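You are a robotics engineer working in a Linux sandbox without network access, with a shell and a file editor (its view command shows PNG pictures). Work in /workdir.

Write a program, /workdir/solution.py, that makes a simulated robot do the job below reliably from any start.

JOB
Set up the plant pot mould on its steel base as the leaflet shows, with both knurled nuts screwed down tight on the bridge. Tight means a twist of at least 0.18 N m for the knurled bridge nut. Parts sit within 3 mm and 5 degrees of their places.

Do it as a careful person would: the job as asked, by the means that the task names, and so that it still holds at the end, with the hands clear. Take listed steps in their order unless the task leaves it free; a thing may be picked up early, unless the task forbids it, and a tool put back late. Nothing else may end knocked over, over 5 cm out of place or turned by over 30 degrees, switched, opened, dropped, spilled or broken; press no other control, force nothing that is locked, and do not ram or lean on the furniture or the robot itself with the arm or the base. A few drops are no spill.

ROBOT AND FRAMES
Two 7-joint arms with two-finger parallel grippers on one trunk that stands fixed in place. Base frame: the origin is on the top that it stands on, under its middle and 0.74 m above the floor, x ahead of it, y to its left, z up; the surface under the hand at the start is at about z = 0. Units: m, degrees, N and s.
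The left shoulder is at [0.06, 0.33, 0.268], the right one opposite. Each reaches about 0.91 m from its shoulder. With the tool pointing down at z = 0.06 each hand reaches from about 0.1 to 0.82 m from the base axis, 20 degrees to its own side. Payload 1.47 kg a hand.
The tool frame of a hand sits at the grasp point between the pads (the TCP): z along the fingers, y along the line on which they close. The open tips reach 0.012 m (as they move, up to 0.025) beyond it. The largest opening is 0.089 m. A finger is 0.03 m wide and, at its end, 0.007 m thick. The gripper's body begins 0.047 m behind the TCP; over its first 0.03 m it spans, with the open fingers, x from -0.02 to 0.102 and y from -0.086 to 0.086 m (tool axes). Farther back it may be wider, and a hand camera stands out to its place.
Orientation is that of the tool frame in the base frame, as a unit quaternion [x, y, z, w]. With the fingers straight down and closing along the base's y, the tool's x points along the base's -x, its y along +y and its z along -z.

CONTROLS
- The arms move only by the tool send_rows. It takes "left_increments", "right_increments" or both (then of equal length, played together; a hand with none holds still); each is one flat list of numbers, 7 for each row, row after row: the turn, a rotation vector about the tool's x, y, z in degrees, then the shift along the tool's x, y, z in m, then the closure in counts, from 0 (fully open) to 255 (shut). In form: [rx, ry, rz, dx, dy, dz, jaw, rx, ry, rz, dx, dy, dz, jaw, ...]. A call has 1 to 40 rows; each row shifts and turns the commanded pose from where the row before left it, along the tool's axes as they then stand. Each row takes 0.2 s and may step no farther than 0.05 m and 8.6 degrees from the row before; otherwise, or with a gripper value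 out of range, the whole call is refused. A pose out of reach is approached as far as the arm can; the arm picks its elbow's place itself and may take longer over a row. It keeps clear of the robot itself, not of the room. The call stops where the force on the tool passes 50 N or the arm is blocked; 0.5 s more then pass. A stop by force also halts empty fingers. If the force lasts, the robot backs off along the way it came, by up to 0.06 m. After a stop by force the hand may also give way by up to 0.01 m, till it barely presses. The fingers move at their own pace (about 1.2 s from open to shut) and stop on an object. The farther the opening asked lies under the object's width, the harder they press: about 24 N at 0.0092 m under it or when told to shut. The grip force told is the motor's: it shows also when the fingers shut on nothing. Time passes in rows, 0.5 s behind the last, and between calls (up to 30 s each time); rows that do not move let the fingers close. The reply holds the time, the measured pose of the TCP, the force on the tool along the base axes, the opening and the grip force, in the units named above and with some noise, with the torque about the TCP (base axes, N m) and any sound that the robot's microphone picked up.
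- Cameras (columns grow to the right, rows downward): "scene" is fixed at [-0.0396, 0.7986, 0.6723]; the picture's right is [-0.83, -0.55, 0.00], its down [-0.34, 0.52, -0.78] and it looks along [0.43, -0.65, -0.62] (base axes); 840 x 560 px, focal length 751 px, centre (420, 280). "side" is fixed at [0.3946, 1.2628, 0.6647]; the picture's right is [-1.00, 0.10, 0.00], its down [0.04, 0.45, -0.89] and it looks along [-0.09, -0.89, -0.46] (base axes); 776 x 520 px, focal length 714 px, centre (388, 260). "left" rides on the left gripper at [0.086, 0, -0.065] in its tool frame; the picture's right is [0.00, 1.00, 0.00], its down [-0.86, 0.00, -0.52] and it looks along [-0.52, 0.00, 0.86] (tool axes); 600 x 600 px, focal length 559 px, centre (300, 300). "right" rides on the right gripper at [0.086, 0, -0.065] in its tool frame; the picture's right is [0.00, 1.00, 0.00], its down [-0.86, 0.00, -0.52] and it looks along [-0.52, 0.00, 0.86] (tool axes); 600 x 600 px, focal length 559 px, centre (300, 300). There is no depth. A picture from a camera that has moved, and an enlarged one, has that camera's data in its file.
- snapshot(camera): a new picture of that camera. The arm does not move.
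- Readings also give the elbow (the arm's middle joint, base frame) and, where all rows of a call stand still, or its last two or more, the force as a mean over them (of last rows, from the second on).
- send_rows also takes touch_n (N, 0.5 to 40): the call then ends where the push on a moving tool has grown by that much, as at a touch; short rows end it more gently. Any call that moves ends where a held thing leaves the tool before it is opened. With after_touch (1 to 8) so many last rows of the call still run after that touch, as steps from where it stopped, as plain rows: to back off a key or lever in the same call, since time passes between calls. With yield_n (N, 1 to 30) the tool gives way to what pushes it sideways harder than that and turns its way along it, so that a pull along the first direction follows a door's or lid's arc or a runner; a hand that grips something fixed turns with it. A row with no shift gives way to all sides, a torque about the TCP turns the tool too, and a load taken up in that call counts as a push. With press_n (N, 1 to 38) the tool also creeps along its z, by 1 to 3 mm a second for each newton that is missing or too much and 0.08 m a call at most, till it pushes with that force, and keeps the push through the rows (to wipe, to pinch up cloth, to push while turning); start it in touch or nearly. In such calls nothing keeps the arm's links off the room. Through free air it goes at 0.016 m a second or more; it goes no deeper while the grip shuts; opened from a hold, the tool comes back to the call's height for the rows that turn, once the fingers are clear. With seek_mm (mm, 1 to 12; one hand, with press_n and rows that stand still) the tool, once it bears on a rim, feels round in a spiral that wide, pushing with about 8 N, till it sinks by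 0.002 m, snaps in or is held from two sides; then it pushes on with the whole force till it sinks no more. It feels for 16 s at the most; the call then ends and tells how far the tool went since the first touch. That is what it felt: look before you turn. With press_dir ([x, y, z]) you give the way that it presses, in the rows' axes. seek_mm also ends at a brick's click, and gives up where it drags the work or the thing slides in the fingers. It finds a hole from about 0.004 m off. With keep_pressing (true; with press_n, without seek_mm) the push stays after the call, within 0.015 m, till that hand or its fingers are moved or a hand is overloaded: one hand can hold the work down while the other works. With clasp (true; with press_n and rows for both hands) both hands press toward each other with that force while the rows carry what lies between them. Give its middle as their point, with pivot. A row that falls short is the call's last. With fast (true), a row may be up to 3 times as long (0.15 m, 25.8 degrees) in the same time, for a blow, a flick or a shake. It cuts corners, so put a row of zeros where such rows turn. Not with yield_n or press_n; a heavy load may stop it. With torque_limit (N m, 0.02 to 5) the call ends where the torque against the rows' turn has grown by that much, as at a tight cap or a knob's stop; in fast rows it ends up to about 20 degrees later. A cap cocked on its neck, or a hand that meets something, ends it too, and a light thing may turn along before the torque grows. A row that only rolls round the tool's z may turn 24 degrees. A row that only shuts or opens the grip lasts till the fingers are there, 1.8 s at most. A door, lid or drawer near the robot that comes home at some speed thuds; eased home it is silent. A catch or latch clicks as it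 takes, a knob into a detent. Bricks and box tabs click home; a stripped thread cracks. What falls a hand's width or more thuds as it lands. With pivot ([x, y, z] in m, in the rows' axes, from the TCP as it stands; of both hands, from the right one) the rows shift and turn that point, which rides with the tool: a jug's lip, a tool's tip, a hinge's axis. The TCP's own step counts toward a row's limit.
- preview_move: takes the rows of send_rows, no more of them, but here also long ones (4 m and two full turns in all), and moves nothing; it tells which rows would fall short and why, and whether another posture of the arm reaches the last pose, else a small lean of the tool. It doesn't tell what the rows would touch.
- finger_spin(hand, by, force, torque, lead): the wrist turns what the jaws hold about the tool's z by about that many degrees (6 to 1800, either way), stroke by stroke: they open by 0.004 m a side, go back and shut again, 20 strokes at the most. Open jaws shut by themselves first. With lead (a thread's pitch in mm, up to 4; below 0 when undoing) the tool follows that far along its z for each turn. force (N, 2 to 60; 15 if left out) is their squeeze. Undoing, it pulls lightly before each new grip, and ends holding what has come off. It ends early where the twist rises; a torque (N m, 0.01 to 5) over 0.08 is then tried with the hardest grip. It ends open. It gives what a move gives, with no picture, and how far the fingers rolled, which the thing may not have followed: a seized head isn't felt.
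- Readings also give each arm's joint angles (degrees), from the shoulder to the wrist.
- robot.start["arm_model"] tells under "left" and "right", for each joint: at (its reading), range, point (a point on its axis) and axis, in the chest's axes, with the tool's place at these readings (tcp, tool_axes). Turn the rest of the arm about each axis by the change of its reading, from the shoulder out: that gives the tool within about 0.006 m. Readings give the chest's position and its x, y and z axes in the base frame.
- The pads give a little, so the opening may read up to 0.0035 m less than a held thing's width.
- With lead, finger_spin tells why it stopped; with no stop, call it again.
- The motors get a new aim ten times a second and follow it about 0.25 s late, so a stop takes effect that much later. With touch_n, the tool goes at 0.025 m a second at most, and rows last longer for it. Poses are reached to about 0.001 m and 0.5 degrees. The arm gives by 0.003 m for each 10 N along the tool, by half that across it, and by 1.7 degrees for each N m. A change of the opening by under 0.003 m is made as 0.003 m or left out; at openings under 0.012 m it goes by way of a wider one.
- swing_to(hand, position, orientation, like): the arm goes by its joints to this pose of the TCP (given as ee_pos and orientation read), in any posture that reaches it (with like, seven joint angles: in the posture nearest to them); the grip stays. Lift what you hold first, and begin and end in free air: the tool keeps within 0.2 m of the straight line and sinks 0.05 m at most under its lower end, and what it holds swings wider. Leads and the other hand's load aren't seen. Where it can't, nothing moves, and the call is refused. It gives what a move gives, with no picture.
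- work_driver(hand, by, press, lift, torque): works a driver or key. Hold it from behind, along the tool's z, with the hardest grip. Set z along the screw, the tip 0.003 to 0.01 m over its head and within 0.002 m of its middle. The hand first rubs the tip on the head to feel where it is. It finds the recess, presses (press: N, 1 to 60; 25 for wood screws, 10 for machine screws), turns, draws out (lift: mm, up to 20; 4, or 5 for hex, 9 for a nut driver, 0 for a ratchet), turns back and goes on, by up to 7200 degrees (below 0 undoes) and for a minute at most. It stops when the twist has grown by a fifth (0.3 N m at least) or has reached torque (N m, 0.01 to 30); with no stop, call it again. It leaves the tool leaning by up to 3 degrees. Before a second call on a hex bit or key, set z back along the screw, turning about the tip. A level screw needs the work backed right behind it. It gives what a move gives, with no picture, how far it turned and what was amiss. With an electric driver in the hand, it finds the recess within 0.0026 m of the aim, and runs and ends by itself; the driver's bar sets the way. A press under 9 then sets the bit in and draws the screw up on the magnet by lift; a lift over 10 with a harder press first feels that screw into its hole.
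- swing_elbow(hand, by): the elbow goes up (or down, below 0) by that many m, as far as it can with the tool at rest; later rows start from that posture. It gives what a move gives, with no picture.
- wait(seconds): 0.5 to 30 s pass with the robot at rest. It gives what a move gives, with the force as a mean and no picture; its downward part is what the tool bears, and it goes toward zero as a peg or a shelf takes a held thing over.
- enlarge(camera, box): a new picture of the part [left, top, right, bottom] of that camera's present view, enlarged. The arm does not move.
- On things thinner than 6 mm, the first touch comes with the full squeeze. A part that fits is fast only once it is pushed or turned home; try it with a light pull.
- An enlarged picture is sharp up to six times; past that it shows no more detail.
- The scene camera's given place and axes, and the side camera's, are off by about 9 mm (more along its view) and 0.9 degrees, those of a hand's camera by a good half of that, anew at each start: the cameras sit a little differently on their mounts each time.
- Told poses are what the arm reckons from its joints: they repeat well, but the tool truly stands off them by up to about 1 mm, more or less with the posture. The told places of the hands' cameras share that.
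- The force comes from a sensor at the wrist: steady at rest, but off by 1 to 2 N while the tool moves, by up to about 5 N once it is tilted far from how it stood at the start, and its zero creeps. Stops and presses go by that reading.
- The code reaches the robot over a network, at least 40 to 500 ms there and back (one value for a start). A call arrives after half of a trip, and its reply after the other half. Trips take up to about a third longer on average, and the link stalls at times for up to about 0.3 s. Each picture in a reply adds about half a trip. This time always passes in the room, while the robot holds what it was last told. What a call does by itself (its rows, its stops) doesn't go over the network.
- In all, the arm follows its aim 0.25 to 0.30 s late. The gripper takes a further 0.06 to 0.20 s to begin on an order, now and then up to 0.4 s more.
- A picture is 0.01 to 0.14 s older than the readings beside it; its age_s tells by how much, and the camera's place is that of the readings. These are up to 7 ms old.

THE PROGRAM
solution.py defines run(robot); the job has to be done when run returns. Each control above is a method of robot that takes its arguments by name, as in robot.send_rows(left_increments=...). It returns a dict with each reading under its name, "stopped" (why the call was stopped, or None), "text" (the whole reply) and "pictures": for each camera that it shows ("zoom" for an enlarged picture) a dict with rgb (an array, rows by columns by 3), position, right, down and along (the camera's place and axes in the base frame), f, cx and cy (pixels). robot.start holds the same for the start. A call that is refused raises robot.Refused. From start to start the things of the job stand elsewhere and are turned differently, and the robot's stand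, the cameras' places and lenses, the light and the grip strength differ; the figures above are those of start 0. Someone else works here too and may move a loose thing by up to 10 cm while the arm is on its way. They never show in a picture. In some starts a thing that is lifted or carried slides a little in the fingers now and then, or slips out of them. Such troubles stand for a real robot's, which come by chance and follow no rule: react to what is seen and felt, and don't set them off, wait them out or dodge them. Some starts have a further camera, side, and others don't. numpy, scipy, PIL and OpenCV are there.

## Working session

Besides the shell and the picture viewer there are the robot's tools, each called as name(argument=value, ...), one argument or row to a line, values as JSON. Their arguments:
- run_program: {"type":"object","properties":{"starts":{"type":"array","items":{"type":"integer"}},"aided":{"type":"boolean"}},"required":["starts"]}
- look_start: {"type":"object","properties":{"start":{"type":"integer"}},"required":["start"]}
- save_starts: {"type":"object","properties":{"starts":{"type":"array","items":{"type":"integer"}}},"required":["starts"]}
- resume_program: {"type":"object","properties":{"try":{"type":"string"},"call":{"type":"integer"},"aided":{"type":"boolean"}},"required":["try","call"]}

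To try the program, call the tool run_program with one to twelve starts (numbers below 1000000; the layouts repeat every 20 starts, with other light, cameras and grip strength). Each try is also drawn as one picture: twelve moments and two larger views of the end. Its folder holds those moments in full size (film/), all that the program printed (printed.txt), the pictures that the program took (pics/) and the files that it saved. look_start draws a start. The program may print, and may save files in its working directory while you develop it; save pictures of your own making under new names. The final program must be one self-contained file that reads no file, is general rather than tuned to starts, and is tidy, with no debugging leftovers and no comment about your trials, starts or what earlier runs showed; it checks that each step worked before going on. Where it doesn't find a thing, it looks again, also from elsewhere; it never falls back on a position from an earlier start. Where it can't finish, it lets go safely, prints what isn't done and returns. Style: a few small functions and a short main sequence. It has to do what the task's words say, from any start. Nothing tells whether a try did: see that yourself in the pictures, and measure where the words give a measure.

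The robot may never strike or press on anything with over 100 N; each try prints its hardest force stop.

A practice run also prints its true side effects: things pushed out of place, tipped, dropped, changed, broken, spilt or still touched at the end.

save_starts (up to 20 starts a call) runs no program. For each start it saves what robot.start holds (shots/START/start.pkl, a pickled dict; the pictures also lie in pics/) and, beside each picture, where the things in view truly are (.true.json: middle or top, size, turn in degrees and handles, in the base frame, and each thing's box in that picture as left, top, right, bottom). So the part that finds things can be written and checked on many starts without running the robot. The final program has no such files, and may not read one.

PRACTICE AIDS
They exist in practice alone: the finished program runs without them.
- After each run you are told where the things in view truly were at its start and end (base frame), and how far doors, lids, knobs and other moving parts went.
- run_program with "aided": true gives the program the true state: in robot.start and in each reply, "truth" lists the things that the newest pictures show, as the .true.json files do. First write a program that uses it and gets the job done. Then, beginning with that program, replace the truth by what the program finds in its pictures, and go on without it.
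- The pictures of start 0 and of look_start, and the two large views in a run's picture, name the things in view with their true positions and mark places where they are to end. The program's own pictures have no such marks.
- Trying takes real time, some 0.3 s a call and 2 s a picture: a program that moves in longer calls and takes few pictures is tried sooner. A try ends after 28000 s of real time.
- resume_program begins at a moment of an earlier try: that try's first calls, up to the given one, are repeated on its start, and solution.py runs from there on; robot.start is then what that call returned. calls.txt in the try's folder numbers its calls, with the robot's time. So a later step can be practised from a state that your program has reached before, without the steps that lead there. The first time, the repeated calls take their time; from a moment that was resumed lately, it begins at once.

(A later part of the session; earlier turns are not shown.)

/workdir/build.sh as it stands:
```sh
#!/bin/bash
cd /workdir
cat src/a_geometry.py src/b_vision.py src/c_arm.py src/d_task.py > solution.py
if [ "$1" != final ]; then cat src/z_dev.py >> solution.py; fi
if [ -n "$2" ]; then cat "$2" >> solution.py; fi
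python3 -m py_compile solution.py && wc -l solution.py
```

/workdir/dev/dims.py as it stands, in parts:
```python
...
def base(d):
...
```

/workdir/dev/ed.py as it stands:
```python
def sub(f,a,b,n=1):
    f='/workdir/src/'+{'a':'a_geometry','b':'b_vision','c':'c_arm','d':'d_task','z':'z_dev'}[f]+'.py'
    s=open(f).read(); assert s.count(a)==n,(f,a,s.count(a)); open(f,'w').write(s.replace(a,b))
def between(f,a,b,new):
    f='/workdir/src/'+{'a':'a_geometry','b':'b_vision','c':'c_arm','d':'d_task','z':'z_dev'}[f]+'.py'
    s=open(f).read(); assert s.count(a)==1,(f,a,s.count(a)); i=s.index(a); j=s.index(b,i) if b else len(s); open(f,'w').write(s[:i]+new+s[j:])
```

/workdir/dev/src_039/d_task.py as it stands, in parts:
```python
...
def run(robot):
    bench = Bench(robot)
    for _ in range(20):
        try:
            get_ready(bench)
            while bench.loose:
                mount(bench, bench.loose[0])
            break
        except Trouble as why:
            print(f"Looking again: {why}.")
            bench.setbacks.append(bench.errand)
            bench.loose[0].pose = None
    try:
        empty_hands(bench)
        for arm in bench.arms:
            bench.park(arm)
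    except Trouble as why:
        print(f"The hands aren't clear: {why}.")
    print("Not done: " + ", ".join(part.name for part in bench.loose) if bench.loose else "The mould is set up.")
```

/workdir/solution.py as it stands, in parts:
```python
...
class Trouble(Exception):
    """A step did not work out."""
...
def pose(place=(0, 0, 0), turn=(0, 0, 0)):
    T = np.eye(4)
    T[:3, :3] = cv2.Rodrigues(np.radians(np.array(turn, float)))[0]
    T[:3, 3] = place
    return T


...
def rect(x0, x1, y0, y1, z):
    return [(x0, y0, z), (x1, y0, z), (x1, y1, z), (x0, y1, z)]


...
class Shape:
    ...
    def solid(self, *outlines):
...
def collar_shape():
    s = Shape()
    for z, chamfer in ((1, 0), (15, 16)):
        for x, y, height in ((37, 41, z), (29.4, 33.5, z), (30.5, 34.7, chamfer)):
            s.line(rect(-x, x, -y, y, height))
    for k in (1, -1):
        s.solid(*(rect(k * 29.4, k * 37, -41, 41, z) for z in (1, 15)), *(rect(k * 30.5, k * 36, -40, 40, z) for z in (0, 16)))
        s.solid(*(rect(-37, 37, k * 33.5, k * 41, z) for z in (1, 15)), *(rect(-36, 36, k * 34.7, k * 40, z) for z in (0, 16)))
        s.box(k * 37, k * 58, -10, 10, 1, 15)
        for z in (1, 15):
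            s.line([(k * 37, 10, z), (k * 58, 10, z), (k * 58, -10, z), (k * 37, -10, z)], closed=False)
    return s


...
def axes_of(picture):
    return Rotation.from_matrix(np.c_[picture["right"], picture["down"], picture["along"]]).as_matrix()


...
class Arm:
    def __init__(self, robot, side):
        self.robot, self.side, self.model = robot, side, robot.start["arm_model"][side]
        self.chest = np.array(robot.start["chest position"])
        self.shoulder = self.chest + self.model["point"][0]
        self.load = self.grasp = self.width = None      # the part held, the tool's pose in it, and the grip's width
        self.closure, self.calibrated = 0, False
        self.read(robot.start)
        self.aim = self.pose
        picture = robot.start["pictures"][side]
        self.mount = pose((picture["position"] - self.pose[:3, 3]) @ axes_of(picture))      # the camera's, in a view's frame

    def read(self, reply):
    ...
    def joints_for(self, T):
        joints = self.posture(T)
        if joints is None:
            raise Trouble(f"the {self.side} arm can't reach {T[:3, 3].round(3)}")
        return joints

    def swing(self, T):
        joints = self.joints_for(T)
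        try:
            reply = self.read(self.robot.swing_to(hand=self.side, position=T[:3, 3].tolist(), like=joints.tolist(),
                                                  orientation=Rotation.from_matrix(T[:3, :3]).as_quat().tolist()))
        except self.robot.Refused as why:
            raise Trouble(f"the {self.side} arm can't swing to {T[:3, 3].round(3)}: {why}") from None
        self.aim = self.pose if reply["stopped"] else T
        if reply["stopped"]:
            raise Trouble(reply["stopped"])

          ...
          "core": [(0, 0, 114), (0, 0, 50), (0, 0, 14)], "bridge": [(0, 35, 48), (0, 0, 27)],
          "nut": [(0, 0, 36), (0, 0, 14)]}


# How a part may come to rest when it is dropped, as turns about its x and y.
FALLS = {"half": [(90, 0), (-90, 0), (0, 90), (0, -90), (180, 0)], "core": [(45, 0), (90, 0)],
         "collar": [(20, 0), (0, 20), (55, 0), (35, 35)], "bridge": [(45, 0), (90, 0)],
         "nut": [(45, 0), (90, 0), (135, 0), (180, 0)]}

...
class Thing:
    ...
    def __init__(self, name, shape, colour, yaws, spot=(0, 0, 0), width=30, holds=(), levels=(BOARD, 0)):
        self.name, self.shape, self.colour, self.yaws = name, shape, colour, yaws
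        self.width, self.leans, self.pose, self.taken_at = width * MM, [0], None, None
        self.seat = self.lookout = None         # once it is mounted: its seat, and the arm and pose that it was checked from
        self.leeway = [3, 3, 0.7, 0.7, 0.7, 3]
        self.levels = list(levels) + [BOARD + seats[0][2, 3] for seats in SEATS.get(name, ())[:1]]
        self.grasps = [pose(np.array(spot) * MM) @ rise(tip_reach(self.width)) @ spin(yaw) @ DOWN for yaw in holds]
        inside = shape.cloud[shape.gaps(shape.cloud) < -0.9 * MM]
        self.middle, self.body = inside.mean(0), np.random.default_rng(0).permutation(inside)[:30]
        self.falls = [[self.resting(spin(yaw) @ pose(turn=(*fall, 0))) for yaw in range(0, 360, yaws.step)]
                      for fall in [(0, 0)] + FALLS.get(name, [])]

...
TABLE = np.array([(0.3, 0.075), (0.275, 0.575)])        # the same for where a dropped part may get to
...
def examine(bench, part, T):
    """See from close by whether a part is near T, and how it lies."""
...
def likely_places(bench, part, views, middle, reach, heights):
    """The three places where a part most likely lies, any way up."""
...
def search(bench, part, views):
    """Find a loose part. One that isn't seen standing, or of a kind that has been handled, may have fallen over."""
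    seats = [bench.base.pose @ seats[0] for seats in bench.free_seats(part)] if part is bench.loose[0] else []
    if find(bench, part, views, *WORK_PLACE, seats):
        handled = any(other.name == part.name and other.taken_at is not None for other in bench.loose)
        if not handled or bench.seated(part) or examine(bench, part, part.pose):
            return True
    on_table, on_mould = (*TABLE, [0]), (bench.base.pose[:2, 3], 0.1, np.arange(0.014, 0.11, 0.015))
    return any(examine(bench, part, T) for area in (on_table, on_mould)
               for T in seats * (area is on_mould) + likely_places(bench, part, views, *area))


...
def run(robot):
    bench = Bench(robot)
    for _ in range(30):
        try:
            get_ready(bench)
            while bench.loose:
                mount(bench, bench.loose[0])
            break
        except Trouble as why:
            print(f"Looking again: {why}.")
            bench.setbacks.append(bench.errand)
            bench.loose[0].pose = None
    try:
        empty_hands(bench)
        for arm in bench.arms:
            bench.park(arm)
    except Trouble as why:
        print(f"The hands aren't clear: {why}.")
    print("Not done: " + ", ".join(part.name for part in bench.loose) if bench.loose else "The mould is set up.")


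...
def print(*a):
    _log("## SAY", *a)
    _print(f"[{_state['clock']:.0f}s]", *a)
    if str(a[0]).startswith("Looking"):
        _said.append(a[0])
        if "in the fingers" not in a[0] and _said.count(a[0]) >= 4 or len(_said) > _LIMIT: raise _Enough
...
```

```bash
cd /workdir; cp -r src dev/src_052; cd dev; python3 - <<'EOF'
from ed import *
sub('d', '''FALLS = {"half": [(90, 0), (-90, 0), (0, 90), (0, -90), (180, 0)], "core": [(45, 0), (90, 0)],
         "collar": [(20, 0), (0, 20), (55, 0), (35, 35)], "bridge": [(45, 0), (90, 0)],
         "nut": [(45, 0), (90, 0), (135, 0), (180, 0)]}''', '''FALLS = {"half": [(90, 0), (-90, 0), (0, 90), (0, -90), (180, 0)], "collar": [(20, 0), (0, 20), (55, 0), (35, 35)],
         "core": [(45, 0), (90, 0)], "bridge": [(45, 0), (90, 0)], "nut": [(45, 0), (90, 0), (135, 0), (180, 0)]}''')
sub('d', '''          "nut": [(0, 0, 36), (0, 0, 14)]}


# How''', '''          "nut": [(0, 0, 36), (0, 0, 14)]}

# How''')
sub('d', '''    on_table, on_mould = (*TABLE, [0]), (bench.base.pose[:2, 3], 0.1, np.arange(0.014, 0.11, 0.015))
    return any(examine(bench, part, T) for area in (on_table, on_mould)
               for T in seats * (area is on_mould) + likely_places(bench, part, views, *area))
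''', '''
    def places():
        """On the table, at its seat, elsewhere on the mould."""
        yield from likely_places(bench, part, views, *TABLE, [0])
        yield from seats
        yield from likely_places(bench, part, views, bench.base.pose[:2, 3], 0.1, np.arange(0.014, 0.11, 0.015))
    return any(examine(bench, part, T) for T in places())
''')
sub('c', '''        joints = self.joints_for(T)
        try:
            reply = self.read(self.robot.swing_to(hand=self.side, position=T[:3, 3].tolist(), like=joints.tolist(),
                                                  orientation=Rotation.from_matrix(T[:3, :3]).as_quat().tolist()))
        except self.robot.Refused as why:
            raise Trouble(f"the {self.side} arm can't swing to {T[:3, 3].round(3)}: {why}") from None
''', '''        reply = self.read(self.robot.swing_to(hand=self.side, position=T[:3, 3].tolist(), like=self.joints_for(T).tolist(),
                                              orientation=Rotation.from_matrix(T[:3, :3]).as_quat().tolist()))
''')
sub('d', '''    for _ in range(30):''', '''    for _ in range(20):''')
sub('d', '''        except Trouble as why:
            print(f"Looking''', '''        except (Trouble, robot.Refused) as why:
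            print(f"Looking''')
sub('d', '''    except Trouble as why:
        print(f"The hands''', '''    except (Trouble, robot.Refused) as why:
        print(f"The hands''')
sub('d', '''        self.seat = self.lookout = None         # once it is mounted: its seat, and the arm and pose that it was checked from
''', '''        self.seat = self.lookout = None     # once mounted: its seat, and the arm and pose it was checked from
''')
EOF
cd ..; ./build.sh final; python3 -m pyflakes solution.py 2>&1 | head; awk '{ if (length($0) > 124) print FILENAME": "FNR": "length($0) }' solution.py; grep -n "open(\|pickle\|print(\|truth\|import " solution.py; grep -n -i "start\b\|trial\|debug\|run " solution.py | head -20; tail -45 solution.py
```

```text
1349 solution.py
python3.13: No module named pyflakes
solution.py: 212: 127
solution.py: 213: 127
solution.py: 580: 125
6:import functools
7:import itertools
9:import cv2
10:import numpy as np
11:from numpy.linalg import inv, norm
12:from scipy.linalg import eigh
13:from scipy.spatial import ConvexHull
14:from scipy.spatial.transform import Rotation
1340:            print(f"Looking again: {why}.")
1348:        print(f"The hands aren't clear: {why}.")
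1349:    print("Not done: " + ", ".join(part.name for part in bench.loose) if bench.loose else "The mould is set up.")
572:        self.robot, self.side, self.model = robot, side, robot.start["arm_model"][side]
573:        self.chest = np.array(robot.start["chest position"])
577:        self.read(robot.start)
579:        picture = robot.start["pictures"][side]
711:        start, change = self.joints, self.joints_for(T) - self.joints
713:        for goal in [self.clear(self.forward(start + change * n / stages)[0]) for n in range(1, stages)] + [T]:
1218:    start = arm.pose
1220:    return distance(start, arm.pose) < 2 * MM
        arm.lower(bench.base.pose @ T)
        part.pose = bench.base.pose @ part.seat
        bench.set_seat(part, None)
        check_seat(bench, arm, part)


def empty_hands(bench):
    for arm in bench.arms:
        if arm.load:
            put_down(bench, arm)


def get_ready(bench):
    """From any state: the cameras known, the hands empty, everything found and the mould in order at a good place."""
    for arm in bench.arms:
        if not arm.calibrated:
            calibrate(bench, arm)
    empty_hands(bench)
    survey(bench)
    if not bench.mounted and not bench.handy(bench.base.pose):
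        draw_base_near(bench)
    if bench.mounted and not bench.seated(bench.loose[0]):
        stand_up(bench, bench.loose[0])
        check_mould(bench)


def run(robot):
    bench = Bench(robot)
    for _ in range(20):
        try:
            get_ready(bench)
            while bench.loose:
                mount(bench, bench.loose[0])
            break
        except (Trouble, robot.Refused) as why:
            print(f"Looking again: {why}.")
            bench.setbacks.append(bench.errand)
            bench.loose[0].pose = None
    try:
        empty_hands(bench)
        for arm in bench.arms:
            bench.park(arm)
    except (Trouble, robot.Refused) as why:
        print(f"The hands aren't clear: {why}.")
    print("Not done: " + ", ".join(part.name for part in bench.loose) if bench.loose else "The mould is set up.")
```

```bash
cd /workdir; grep -il "crack" runs/04[7-9]_*/log.txt runs/050_*/log.txt | head; cd dev; python3 - <<'EOF'
from ed import *
sub('a', '''        s.solid(*(rect(k * 29.4, k * 37, -41, 41, z) for z in (1, 15)), *(rect(k * 30.5, k * 36, -40, 40, z) for z in (0, 16)))
        s.solid(*(rect(-37, 37, k * 33.5, k * 41, z) for z in (1, 15)), *(rect(-36, 36, k * 34.7, k * 40, z) for z in (0, 16)))
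''', '''        s.solid(*(rect(k * 29.4, k * 37, -41, 41, z) for z in (1, 15)),
                *(rect(k * 30.5, k * 36, -40, 40, z) for z in (0, 16)))
        s.solid(*(rect(-37, 37, k * 33.5, k * 41, z) for z in (1, 15)),
                *(rect(-36, 36, k * 34.7, k * 40, z) for z in (0, 16)))
''')
sub('c', '''        self.mount = pose((picture["position"] - self.pose[:3, 3]) @ axes_of(picture))      # the camera's, in a view's frame
''', '''        self.mount = pose((picture["position"] - self.pose[:3, 3]) @ axes_of(picture))  # the camera in a view's frame
''')
EOF
cd ..; ./build.sh final; python3 - <<'EOF'
import ast,builtins
src=open('/workdir/solution.py').read(); t=ast.parse(src)
defs=[n.name for n in ast.walk(t) if isinstance(n,(ast.FunctionDef,ast.ClassDef))]
import re
print('unused:',[d for d in defs if len(re.findall(r'\b'+d+r'\b',src))<2 and d not in('run',)])
tops=[x.id for n in t.body if isinstance(n,ast.Assign) for tg in n.targets for x in ast.walk(tg) if isinstance(x,ast.Name)]
print('unused consts:',[d for d in tops if len(re.findall(r'\b'+d+r'\b',src))<2])
EOF
cp -r src dev/src_053; md5sum solution.py
```

```text
1351 solution.py
unused: []
unused consts: []
263842812343c6e6912f624a39b40f8e  solution.py
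```

run_program(
  starts=[100,101,102,103,104,105,106,107,108,109,110,111],
)

```text
start 100: the program ran to its end; ended at 1375 s after 475 calls; force stops 0; side effects: none; picture: runs/053_start100/film.png
truly, at the start (base frame, m): steel mould base middle [0.275, 0.098, 0.063], turned 58.0 degrees; silicone mould half middle [0.279, 0.306, 0.037], turned -70.0 degrees; silicone mould half middle [0.279, -0.074, 0.037], turned 75.0 degrees; clamping collar middle [0.428, 0.457, 0.017], turned -61.0 degrees; pot core middle [0.311, -0.212, 0.05], turned 171.0 degrees; core bridge middle [0.429, 0.116, 0.025], turned -90.0 degrees; knurled bridge nut middle [0.435, -0.072, 0.016], turned -56.0 degrees; knurled bridge nut middle [0.406, -0.202, 0.016], turned -175.0 degrees; pot mould work board middle [0.339, 0.116, 0.01], turned -90.0 degrees; pot mould leaflet middle [0.624, 0.116, 0.133], turned -90.0 degrees
truly, at the end (base frame, m): steel mould base middle [0.275, 0.098, 0.063], turned 58.0 degrees; silicone mould half middle [0.291, 0.089, 0.047], turned -122.0 degrees; silicone mould half middle [0.26, 0.108, 0.047], turned 58.0 degrees; clamping collar middle [0.275, 0.099, 0.061], turned -122.0 degrees; pot core middle [0.276, 0.099, 0.072], turned -154.0 degrees; core bridge middle [0.276, 0.099, 0.103], turned 58.0 degrees; knurled bridge nut middle [0.235, 0.034, 0.116], turned -7.0 degrees; knurled bridge nut middle [0.315, 0.162, 0.116], turned -141.0 degrees
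Looking again: the half isn't in the fingers.
Looking again: the half isn't in the fingers.
Looking again: the half isn't where it was.
Looking again: the bridge isn't in the fingers.
The mould is set up.

start 101: the program ran to its end; ended at 882 s after 322 calls; force stops 0; side effects: none; picture: runs/053_start101/film.png
truly, at the start (base frame, m): steel mould base middle [0.222, 0.116, 0.063], turned -123.0 degrees; silicone mould half middle [0.279, 0.306, 0.037], turned -70.0 degrees; silicone mould half middle [0.279, -0.074, 0.037], turned 75.0 degrees; clamping collar middle [0.421, 0.42, 0.017], turned -139.0 degrees; pot core middle [0.405, -0.199, 0.05], turned -169.0 degrees; core bridge middle [0.429, 0.116, 0.025], turned -90.0 degrees; knurled bridge nut middle [0.473, 0.222, 0.016], turned -13.0 degrees; knurled bridge nut middle [0.312, -0.142, 0.016], turned -43.0 degrees; pot mould work board middle [0.339, 0.116, 0.01], turned -90.0 degrees; pot mould leaflet middle [0.636, 0.185, 0.133], turned -90.0 degrees
truly, at the end (base frame, m): steel mould base middle [0.222, 0.116, 0.063], turned -124.0 degrees; silicone mould half middle [0.238, 0.106, 0.047], turned -124.0 degrees; silicone mould half middle [0.207, 0.126, 0.047], turned 56.0 degrees; clamping collar middle [0.223, 0.116, 0.061], turned 56.0 degrees; pot core middle [0.222, 0.116, 0.072], turned -142.0 degrees; core bridge middle [0.222, 0.116, 0.103], turned -123.0 degrees; knurled bridge nut middle [0.264, 0.178, 0.116], turned -10.0 degrees; knurled bridge nut middle [0.181, 0.053, 0.116], turned 17.0 degrees; pot mould leaflet middle [0.636, 0.185, 0.133], turned -90.0 degrees; pot mould work board middle [0.339, 0.116, 0.01], turned -90.0 degrees
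Looking again: the half isn't where it was.
The mould is set up.

start 102: the program ran to its end; ended at 1093 s after 297 calls; force stops 0; side effects: none; picture: runs/053_start102/film.png
truly, at the start (base frame, m): steel mould base middle [0.205, 0.112, 0.061], turned 3.0 degrees; silicone mould half middle [0.279, 0.356, 0.037], turned -70.0 degrees; silicone mould half middle [0.279, -0.024, 0.037], turned 75.0 degrees; clamping collar middle [0.453, 0.455, 0.017], turned -102.0 degrees; pot core middle [0.42, -0.063, 0.05], turned -8.0 degrees; core bridge middle [0.429, 0.166, 0.025], turned -90.0 degrees; knurled bridge nut middle [0.477, 0.019, 0.016], turned 100.0 degrees; knurled bridge nut middle [0.492, -0.142, 0.016], turned 144.0 degrees; pot mould work board middle [0.339, 0.166, 0.01], turned -90.0 degrees; pot mould leaflet middle [0.629, 0.18, 0.133], turned -91.0 degrees
truly, at the end (base frame, m): steel mould base middle [0.205, 0.112, 0.061], turned 2.0 degrees; silicone mould half middle [0.205, 0.094, 0.046], turned -178.0 degrees; silicone mould half middle [0.204, 0.13, 0.046], turned 2.0 degrees; clamping collar middle [0.204, 0.112, 0.06], turned -178.0 degrees; pot core middle [0.204, 0.112, 0.07], turned 23.0 degrees; core bridge middle [0.204, 0.112, 0.102], turned 3.0 degrees; knurled bridge nut middle [0.129, 0.109, 0.114], turned 149.0 degrees; knurled bridge nut middle [0.279, 0.115, 0.116], turned 31.0 degrees
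The mould is set up.

start 103: the program ran to its end; ended at 923 s after 323 calls; force stops 0; side effects: none; picture: runs/053_start103/film.png
truly, at the start (base frame, m): steel mould base middle [0.255, 0.102, 0.063], turned 25.0 degrees; silicone mould half middle [0.279, 0.306, 0.037], turned -70.0 degrees; silicone mould half middle [0.279, -0.074, 0.037], turned 75.0 degrees; clamping collar middle [0.409, 0.427, 0.017], turned -153.0 degrees; pot core middle [0.39, -0.226, 0.05], turned 16.0 degrees; core bridge middle [0.429, 0.116, 0.025], turned -90.0 degrees; knurled bridge nut middle [0.457, -0.08, 0.016], turned 149.0 degrees; knurled bridge nut middle [0.319, -0.146, 0.016], turned 58.0 degrees; pot mould leaflet middle [0.624, 0.116, 0.133], turned -90.0 degrees; pot mould work board middle [0.339, 0.116, 0.01], turned -90.0 degrees
truly, at the end (base frame, m): steel mould base middle [0.255, 0.102, 0.063], turned 25.0 degrees; silicone mould half middle [0.263, 0.085, 0.047], turned -155.0 degrees; silicone mould half middle [0.247, 0.118, 0.047], turned 25.0 degrees; clamping collar middle [0.255, 0.102, 0.061], turned -155.0 degrees; pot core middle [0.255, 0.102, 0.072], turned 41.0 degrees; core bridge middle [0.255, 0.102, 0.103], turned 25.0 degrees; knurled bridge nut middle [0.323, 0.134, 0.116], turned 75.0 degrees; knurled bridge nut middle [0.187, 0.07, 0.116], turned 1.0 degrees
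Looking again: the collar isn't where it was.
The mould is set up.

start 104: the program ran to its end; ended at 1257 s after 494 calls; force stops 0; side effects: none; picture: runs/053_start104/film.png
truly, at the start (base frame, m): steel mould base middle [0.189, 0.138, 0.063], turned -80.0 degrees; silicone mould half middle [0.279, 0.306, 0.037], turned -70.0 degrees; silicone mould half middle [0.279, -0.074, 0.037], turned 75.0 degrees; clamping collar middle [0.46, 0.41, 0.017], turned 161.0 degrees; pot core middle [0.431, -0.19, 0.05], turned 102.0 degrees; core bridge middle [0.429, 0.116, 0.025], turned -90.0 degrees; knurled bridge nut middle [0.472, -0.101, 0.016], turned 38.0 degrees; knurled bridge nut middle [0.314, -0.242, 0.016], turned -136.0 degrees; pot mould work board middle [0.339, 0.116, 0.01], turned -90.0 degrees; pot mould leaflet middle [0.624, 0.116, 0.133], turned -90.0 degrees
truly, at the end (base frame, m): steel mould base middle [0.189, 0.114, 0.063], turned -80.0 degrees; silicone mould half middle [0.206, 0.117, 0.047], turned -79.0 degrees; silicone mould half middle [0.171, 0.11, 0.047], turned 101.0 degrees; clamping collar middle [0.188, 0.113, 0.061], turned 101.0 degrees; pot core middle [0.188, 0.114, 0.072], turned 142.0 degrees; core bridge middle [0.188, 0.114, 0.103], turned -80.0 degrees; knurled bridge nut middle [0.203, 0.04, 0.116], turned 45.0 degrees; knurled bridge nut middle [0.175, 0.187, 0.116], turned -101.0 degrees; pot mould leaflet middle [0.624, 0.116, 0.133], turned -90.0 degrees; pot mould work board middle [0.339, 0.116, 0.01], turned -90.0 degrees
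Looking again: the nut isn't in the fingers.
The mould is set up.

start 105: the program ran to its end; ended at 845 s after 317 calls; force stops 0; side effects: none; picture: runs/053_start105/film.png
truly, at the start (base frame, m): steel mould base middle [0.217, 0.148, 0.063], turned 80.0 degrees; silicone mould half middle [0.279, 0.306, 0.037], turned -70.0 degrees; silicone mould half middle [0.279, -0.074, 0.037], turned 75.0 degrees; clamping collar middle [0.409, 0.421, 0.017], turned -80.0 degrees; pot core middle [0.343, -0.223, 0.05], turned 28.0 degrees; core bridge middle [0.429, 0.116, 0.025], turned -90.0 degrees; knurled bridge nut middle [0.345, -0.019, 0.016], turned 61.0 degrees; knurled bridge nut middle [0.46, -0.113, 0.016], turned 38.0 degrees; pot mould leaflet middle [0.626, 0.094, 0.133], turned -90.0 degrees; pot mould work board middle [0.339, 0.116, 0.01], turned -90.0 degrees
truly, at the end (base frame, m): steel mould base middle [0.217, 0.142, 0.063], turned 80.0 degrees; silicone mould half middle [0.235, 0.138, 0.047], turned -100.0 degrees; silicone mould half middle [0.199, 0.145, 0.047], turned 80.0 degrees; clamping collar middle [0.217, 0.142, 0.061], turned 80.0 degrees; pot core middle [0.217, 0.142, 0.072], turned 77.0 degrees; core bridge middle [0.217, 0.142, 0.103], turned -100.0 degrees; knurled bridge nut middle [0.204, 0.068, 0.116], turned 86.0 degrees; knurled bridge nut middle [0.23, 0.216, 0.116], turned 99.0 degrees; pot mould leaflet middle [0.626, 0.094, 0.133], turned -90.0 degrees; pot mould work board middle [0.339, 0.116, 0.01], turned -90.0 degrees
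The mould is set up.

start 106: the program ran to its end; ended at 826 s after 315 calls; force stops 0; side effects: none; picture: runs/053_start106/film.png
truly, at the start (base frame, m): steel mould base middle [0.211, 0.139, 0.063], turned -137.0 degrees; silicone mould half middle [0.279, 0.306, 0.037], turned -70.0 degrees; silicone mould half middle [0.279, -0.074, 0.037], turned 75.0 degrees; clamping collar middle [0.37, 0.422, 0.017], turned -15.0 degrees; pot core middle [0.505, -0.149, 0.05], turned 15.0 degrees; core bridge middle [0.429, 0.116, 0.025], turned -90.0 degrees; knurled bridge nut middle [0.49, -0.039, 0.016], turned -164.0 degrees; knurled bridge nut middle [0.426, -0.185, 0.016], turned -91.0 degrees; pot mould leaflet middle [0.638, 0.154, 0.133], turned -90.0 degrees; pot mould work board middle [0.339, 0.116, 0.01], turned -90.0 degrees
truly, at the end (base frame, m): steel mould base middle [0.212, 0.132, 0.063], turned -136.0 degrees; silicone mould half middle [0.225, 0.119, 0.047], turned -136.0 degrees; silicone mould half middle [0.2, 0.145, 0.047], turned 44.0 degrees; clamping collar middle [0.212, 0.132, 0.061], turned -136.0 degrees; pot core middle [0.212, 0.133, 0.072], turned 59.0 degrees; core bridge middle [0.213, 0.132, 0.103], turned -136.0 degrees; knurled bridge nut middle [0.266, 0.184, 0.116], turned 158.0 degrees; knurled bridge nut middle [0.158, 0.08, 0.116], turned -39.0 degrees; pot mould leaflet middle [0.638, 0.154, 0.133], turned -90.0 degrees; pot mould work board middle [0.339, 0.116, 0.01], turned -90.0 degrees
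The mould is set up.

start 107: the program ran to its end; ended at 785 s after 286 calls; force stops 0; side effects: none; picture: runs/053_start107/film.png
truly, at the start (base frame, m): steel mould base middle [0.269, 0.017, 0.063], turned -69.0 degrees; silicone mould half middle [0.279, 0.206, 0.037], turned -70.0 degrees; silicone mould half middle [0.279, -0.174, 0.037], turned 75.0 degrees; clamping collar middle [0.357, 0.351, 0.017], turned 131.0 degrees; pot core middle [0.359, -0.292, 0.05], turned 81.0 degrees; core bridge middle [0.429, 0.016, 0.025], turned -90.0 degrees; knurled bridge nut middle [0.492, -0.043, 0.016], turned -105.0 degrees; knurled bridge nut middle [0.436, -0.292, 0.016], turned -8.0 degrees; pot mould leaflet middle [0.625, 0.137, 0.133], turned -90.0 degrees; pot mould work board middle [0.339, 0.016, 0.01], turned -90.0 degrees
truly, at the end (base frame, m): steel mould base middle [0.269, 0.017, 0.063], turned -69.0 degrees; silicone mould half middle [0.286, 0.023, 0.047], turned -69.0 degrees; silicone mould half middle [0.252, 0.011, 0.047], turned 111.0 degrees; clamping collar middle [0.269, 0.017, 0.061], turned 111.0 degrees; pot core middle [0.269, 0.017, 0.072], turned 131.0 degrees; core bridge middle [0.269, 0.016, 0.103], turned -69.0 degrees; knurled bridge nut middle [0.295, -0.053, 0.116], turned 159.0 degrees; knurled bridge nut middle [0.243, 0.087, 0.116], turned 78.0 degrees
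The mould is set up.

start 108: the program ran to its end; ended at 1098 s after 416 calls; force stops 0; side effects: none; picture: runs/053_start108/film.png
truly, at the start (base frame, m): steel mould base middle [0.198, 0.185, 0.061], turned 5.0 degrees; silicone mould half middle [0.279, 0.306, 0.037], turned -70.0 degrees; silicone mould half middle [0.279, -0.074, 0.037], turned 75.0 degrees; clamping collar middle [0.412, 0.473, 0.017], turned -115.0 degrees; pot core middle [0.377, -0.116, 0.05], turned -19.0 degrees; core bridge middle [0.429, 0.116, 0.025], turned -90.0 degrees; knurled bridge nut middle [0.372, -0.037, 0.016], turned -7.0 degrees; knurled bridge nut middle [0.314, -0.205, 0.016], turned -164.0 degrees; pot mould leaflet middle [0.631, 0.111, 0.133], turned -88.0 degrees; pot mould work board middle [0.339, 0.116, 0.01], turned -90.0 degrees
truly, at the end (base frame, m): steel mould base middle [0.197, 0.106, 0.061], turned 18.0 degrees; silicone mould half middle [0.203, 0.089, 0.046], turned -162.0 degrees; silicone mould half middle [0.192, 0.123, 0.046], turned 18.0 degrees; clamping collar middle [0.197, 0.105, 0.06], turned -162.0 degrees; pot core middle [0.197, 0.107, 0.07], turned 25.0 degrees; core bridge middle [0.197, 0.107, 0.102], turned -162.0 degrees; knurled bridge nut middle [0.125, 0.083, 0.113], turned 43.0 degrees; knurled bridge nut middle [0.267, 0.13, 0.117], turned -133.0 degrees; pot mould leaflet middle [0.631, 0.111, 0.133], turned -88.0 degrees; pot mould work board middle [0.339, 0.116, 0.01], turned -90.0 degrees
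Looking again: the bridge isn't in the fingers.
Looking again: the bridge isn't in the fingers.
The mould is set up.

start 109: the program ran to its end; ended at 864 s after 316 calls; force stops 0; side effects: none; picture: runs/053_start109/film.png
truly, at the start (base frame, m): steel mould base middle [0.18, 0.165, 0.061], turned 4.0 degrees; silicone mould half middle [0.279, 0.306, 0.037], turned -70.0 degrees; silicone mould half middle [0.279, -0.074, 0.037], turned 75.0 degrees; clamping collar middle [0.428, 0.405, 0.017], turned -173.0 degrees; pot core middle [0.375, -0.246, 0.05], turned -125.0 degrees; core bridge middle [0.429, 0.116, 0.025], turned -90.0 degrees; knurled bridge nut middle [0.35, 0.04, 0.016], turned 69.0 degrees; knurled bridge nut middle [0.466, -0.185, 0.016], turned -135.0 degrees; pot mould work board middle [0.339, 0.116, 0.01], turned -90.0 degrees; pot mould leaflet middle [0.634, 0.126, 0.133], turned -89.0 degrees
truly, at the end (base frame, m): steel mould base middle [0.179, 0.102, 0.061], turned 15.0 degrees; silicone mould half middle [0.184, 0.084, 0.045], turned -165.0 degrees; silicone mould half middle [0.174, 0.12, 0.045], turned 15.0 degrees; clamping collar middle [0.178, 0.102, 0.059], turned -165.0 degrees; pot core middle [0.179, 0.102, 0.07], turned -79.0 degrees; core bridge middle [0.178, 0.102, 0.101], turned -165.0 degrees; knurled bridge nut middle [0.106, 0.082, 0.112], turned -11.0 degrees; knurled bridge nut middle [0.25, 0.122, 0.116], turned 172.0 degrees; pot mould leaflet middle [0.634, 0.126, 0.133], turned -89.0 degrees; pot mould work board middle [0.339, 0.116, 0.01], turned -90.0 degrees
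The mould is set up.

start 110: the program ran to its end; ended at 783 s after 286 calls; force stops 0; side effects: none; picture: runs/053_start110/film.png
truly, at the start (base frame, m): steel mould base middle [0.247, 0.052, 0.063], turned 4.0 degrees; silicone mould half middle [0.279, 0.306, 0.037], turned -70.0 degrees; silicone mould half middle [0.279, -0.074, 0.037], turned 75.0 degrees; clamping collar middle [0.432, 0.453, 0.017], turned 127.0 degrees; pot core middle [0.399, -0.128, 0.05], turned 49.0 degrees; core bridge middle [0.429, 0.116, 0.025], turned -90.0 degrees; knurled bridge nut middle [0.415, -0.017, 0.016], turned 14.0 degrees; knurled bridge nut middle [0.504, -0.191, 0.016], turned 136.0 degrees; pot mould work board middle [0.339, 0.116, 0.01], turned -90.0 degrees; pot mould leaflet middle [0.624, 0.116, 0.133], turned -90.0 degrees
truly, at the end (base frame, m): steel mould base middle [0.247, 0.052, 0.063], turned 3.0 degrees; silicone mould half middle [0.248, 0.033, 0.047], turned -177.0 degrees; silicone mould half middle [0.246, 0.069, 0.047], turned 4.0 degrees; clamping collar middle [0.246, 0.051, 0.061], turned -177.0 degrees; pot core middle [0.247, 0.052, 0.072], turned 82.0 degrees; core bridge middle [0.247, 0.052, 0.103], turned 3.0 degrees; knurled bridge nut middle [0.322, 0.056, 0.116], turned 54.0 degrees; knurled bridge nut middle [0.172, 0.048, 0.116], turned -125.0 degrees
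The mould is set up.

start 111: the program ran to its end; ended at 1059 s after 397 calls; force stops 0; side effects: none; picture: runs/053_start111/film.png
truly, at the start (base frame, m): steel mould base middle [0.218, 0.166, 0.063], turned 36.0 degrees; silicone mould half middle [0.281, 0.331, 0.037], turned -70.0 degrees; silicone mould half middle [0.282, -0.049, 0.037], turned 75.0 degrees; clamping collar middle [0.357, 0.446, 0.017], turned -90.0 degrees; pot core middle [0.33, -0.138, 0.05], turned -135.0 degrees; core bridge middle [0.431, 0.141, 0.025], turned -90.0 degrees; knurled bridge nut middle [0.448, -0.031, 0.016], turned -90.0 degrees; knurled bridge nut middle [0.507, -0.145, 0.016], turned 41.0 degrees; pot mould leaflet middle [0.627, 0.148, 0.133], turned -90.0 degrees; pot mould work board middle [0.341, 0.141, 0.01], turned -90.0 degrees
truly, at the end (base frame, m): steel mould base middle [0.217, 0.145, 0.063], turned 36.0 degrees; silicone mould half middle [0.228, 0.13, 0.047], turned -144.0 degrees; silicone mould half middle [0.207, 0.159, 0.047], turned 36.0 degrees; clamping collar middle [0.217, 0.144, 0.061], turned -144.0 degrees; pot core middle [0.217, 0.145, 0.072], turned -61.0 degrees; core bridge middle [0.217, 0.145, 0.103], turned 36.0 degrees; knurled bridge nut middle [0.156, 0.101, 0.116], turned -145.0 degrees; knurled bridge nut middle [0.278, 0.189, 0.116], turned -170.0 degrees; pot mould leaflet middle [0.627, 0.148, 0.133], turned -90.0 degrees; pot mould work board middle [0.341, 0.141, 0.01], turned -90.0 degrees
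Looking again: the core isn't in the fingers.
The mould is set up.
```

```bash
cd /workdir; md5sum solution.py; wc -l solution.py; ls runs | tail -15; ls runs/053_start100; cat runs/053_start100/printed.txt; head -30 runs/053_start100/calls.txt
```

```text
263842812343c6e6912f624a39b40f8e  solution.py
1351 solution.py
052_start16
052_start17
052_start3
053_start100
053_start101
053_start102
053_start103
053_start104
053_start105
053_start106
053_start107
053_start108
053_start109
053_start110
053_start111
calls.txt
film
film.png
pics
printed.txt
solution.py
Looking again: the half isn't in the fingers.
Looking again: the half isn't in the fingers.
Looking again: the half isn't where it was.
Looking again: the bridge isn't in the fingers.
The mould is set up.
1 4.0 s swing_to
2 7.5 s swing_to
3 8.8 s wait
4 9.2 s snapshot
5 14.3 s swing_to
6 15.8 s send_rows
7 16.9 s send_rows
8 18.2 s wait
9 18.5 s snapshot
10 24.1 s send_rows
11 25.5 s wait
12 25.8 s snapshot
13 31.2 s send_rows
14 32.5 s wait
15 32.8 s snapshot
16 38.8 s swing_to
17 39.9 s send_rows
18 41.7 s send_rows
19 43.1 s wait
20 43.4 s snapshot
21 48.6 s send_rows
22 49.9 s wait
23 50.3 s snapshot
24 55.9 s send_rows
25 57.2 s wait
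26 57.6 s snapshot
27 61.2 s send_rows
28 64.2 s swing_to
29 66.5 s swing_to
30 67.9 s wait
```

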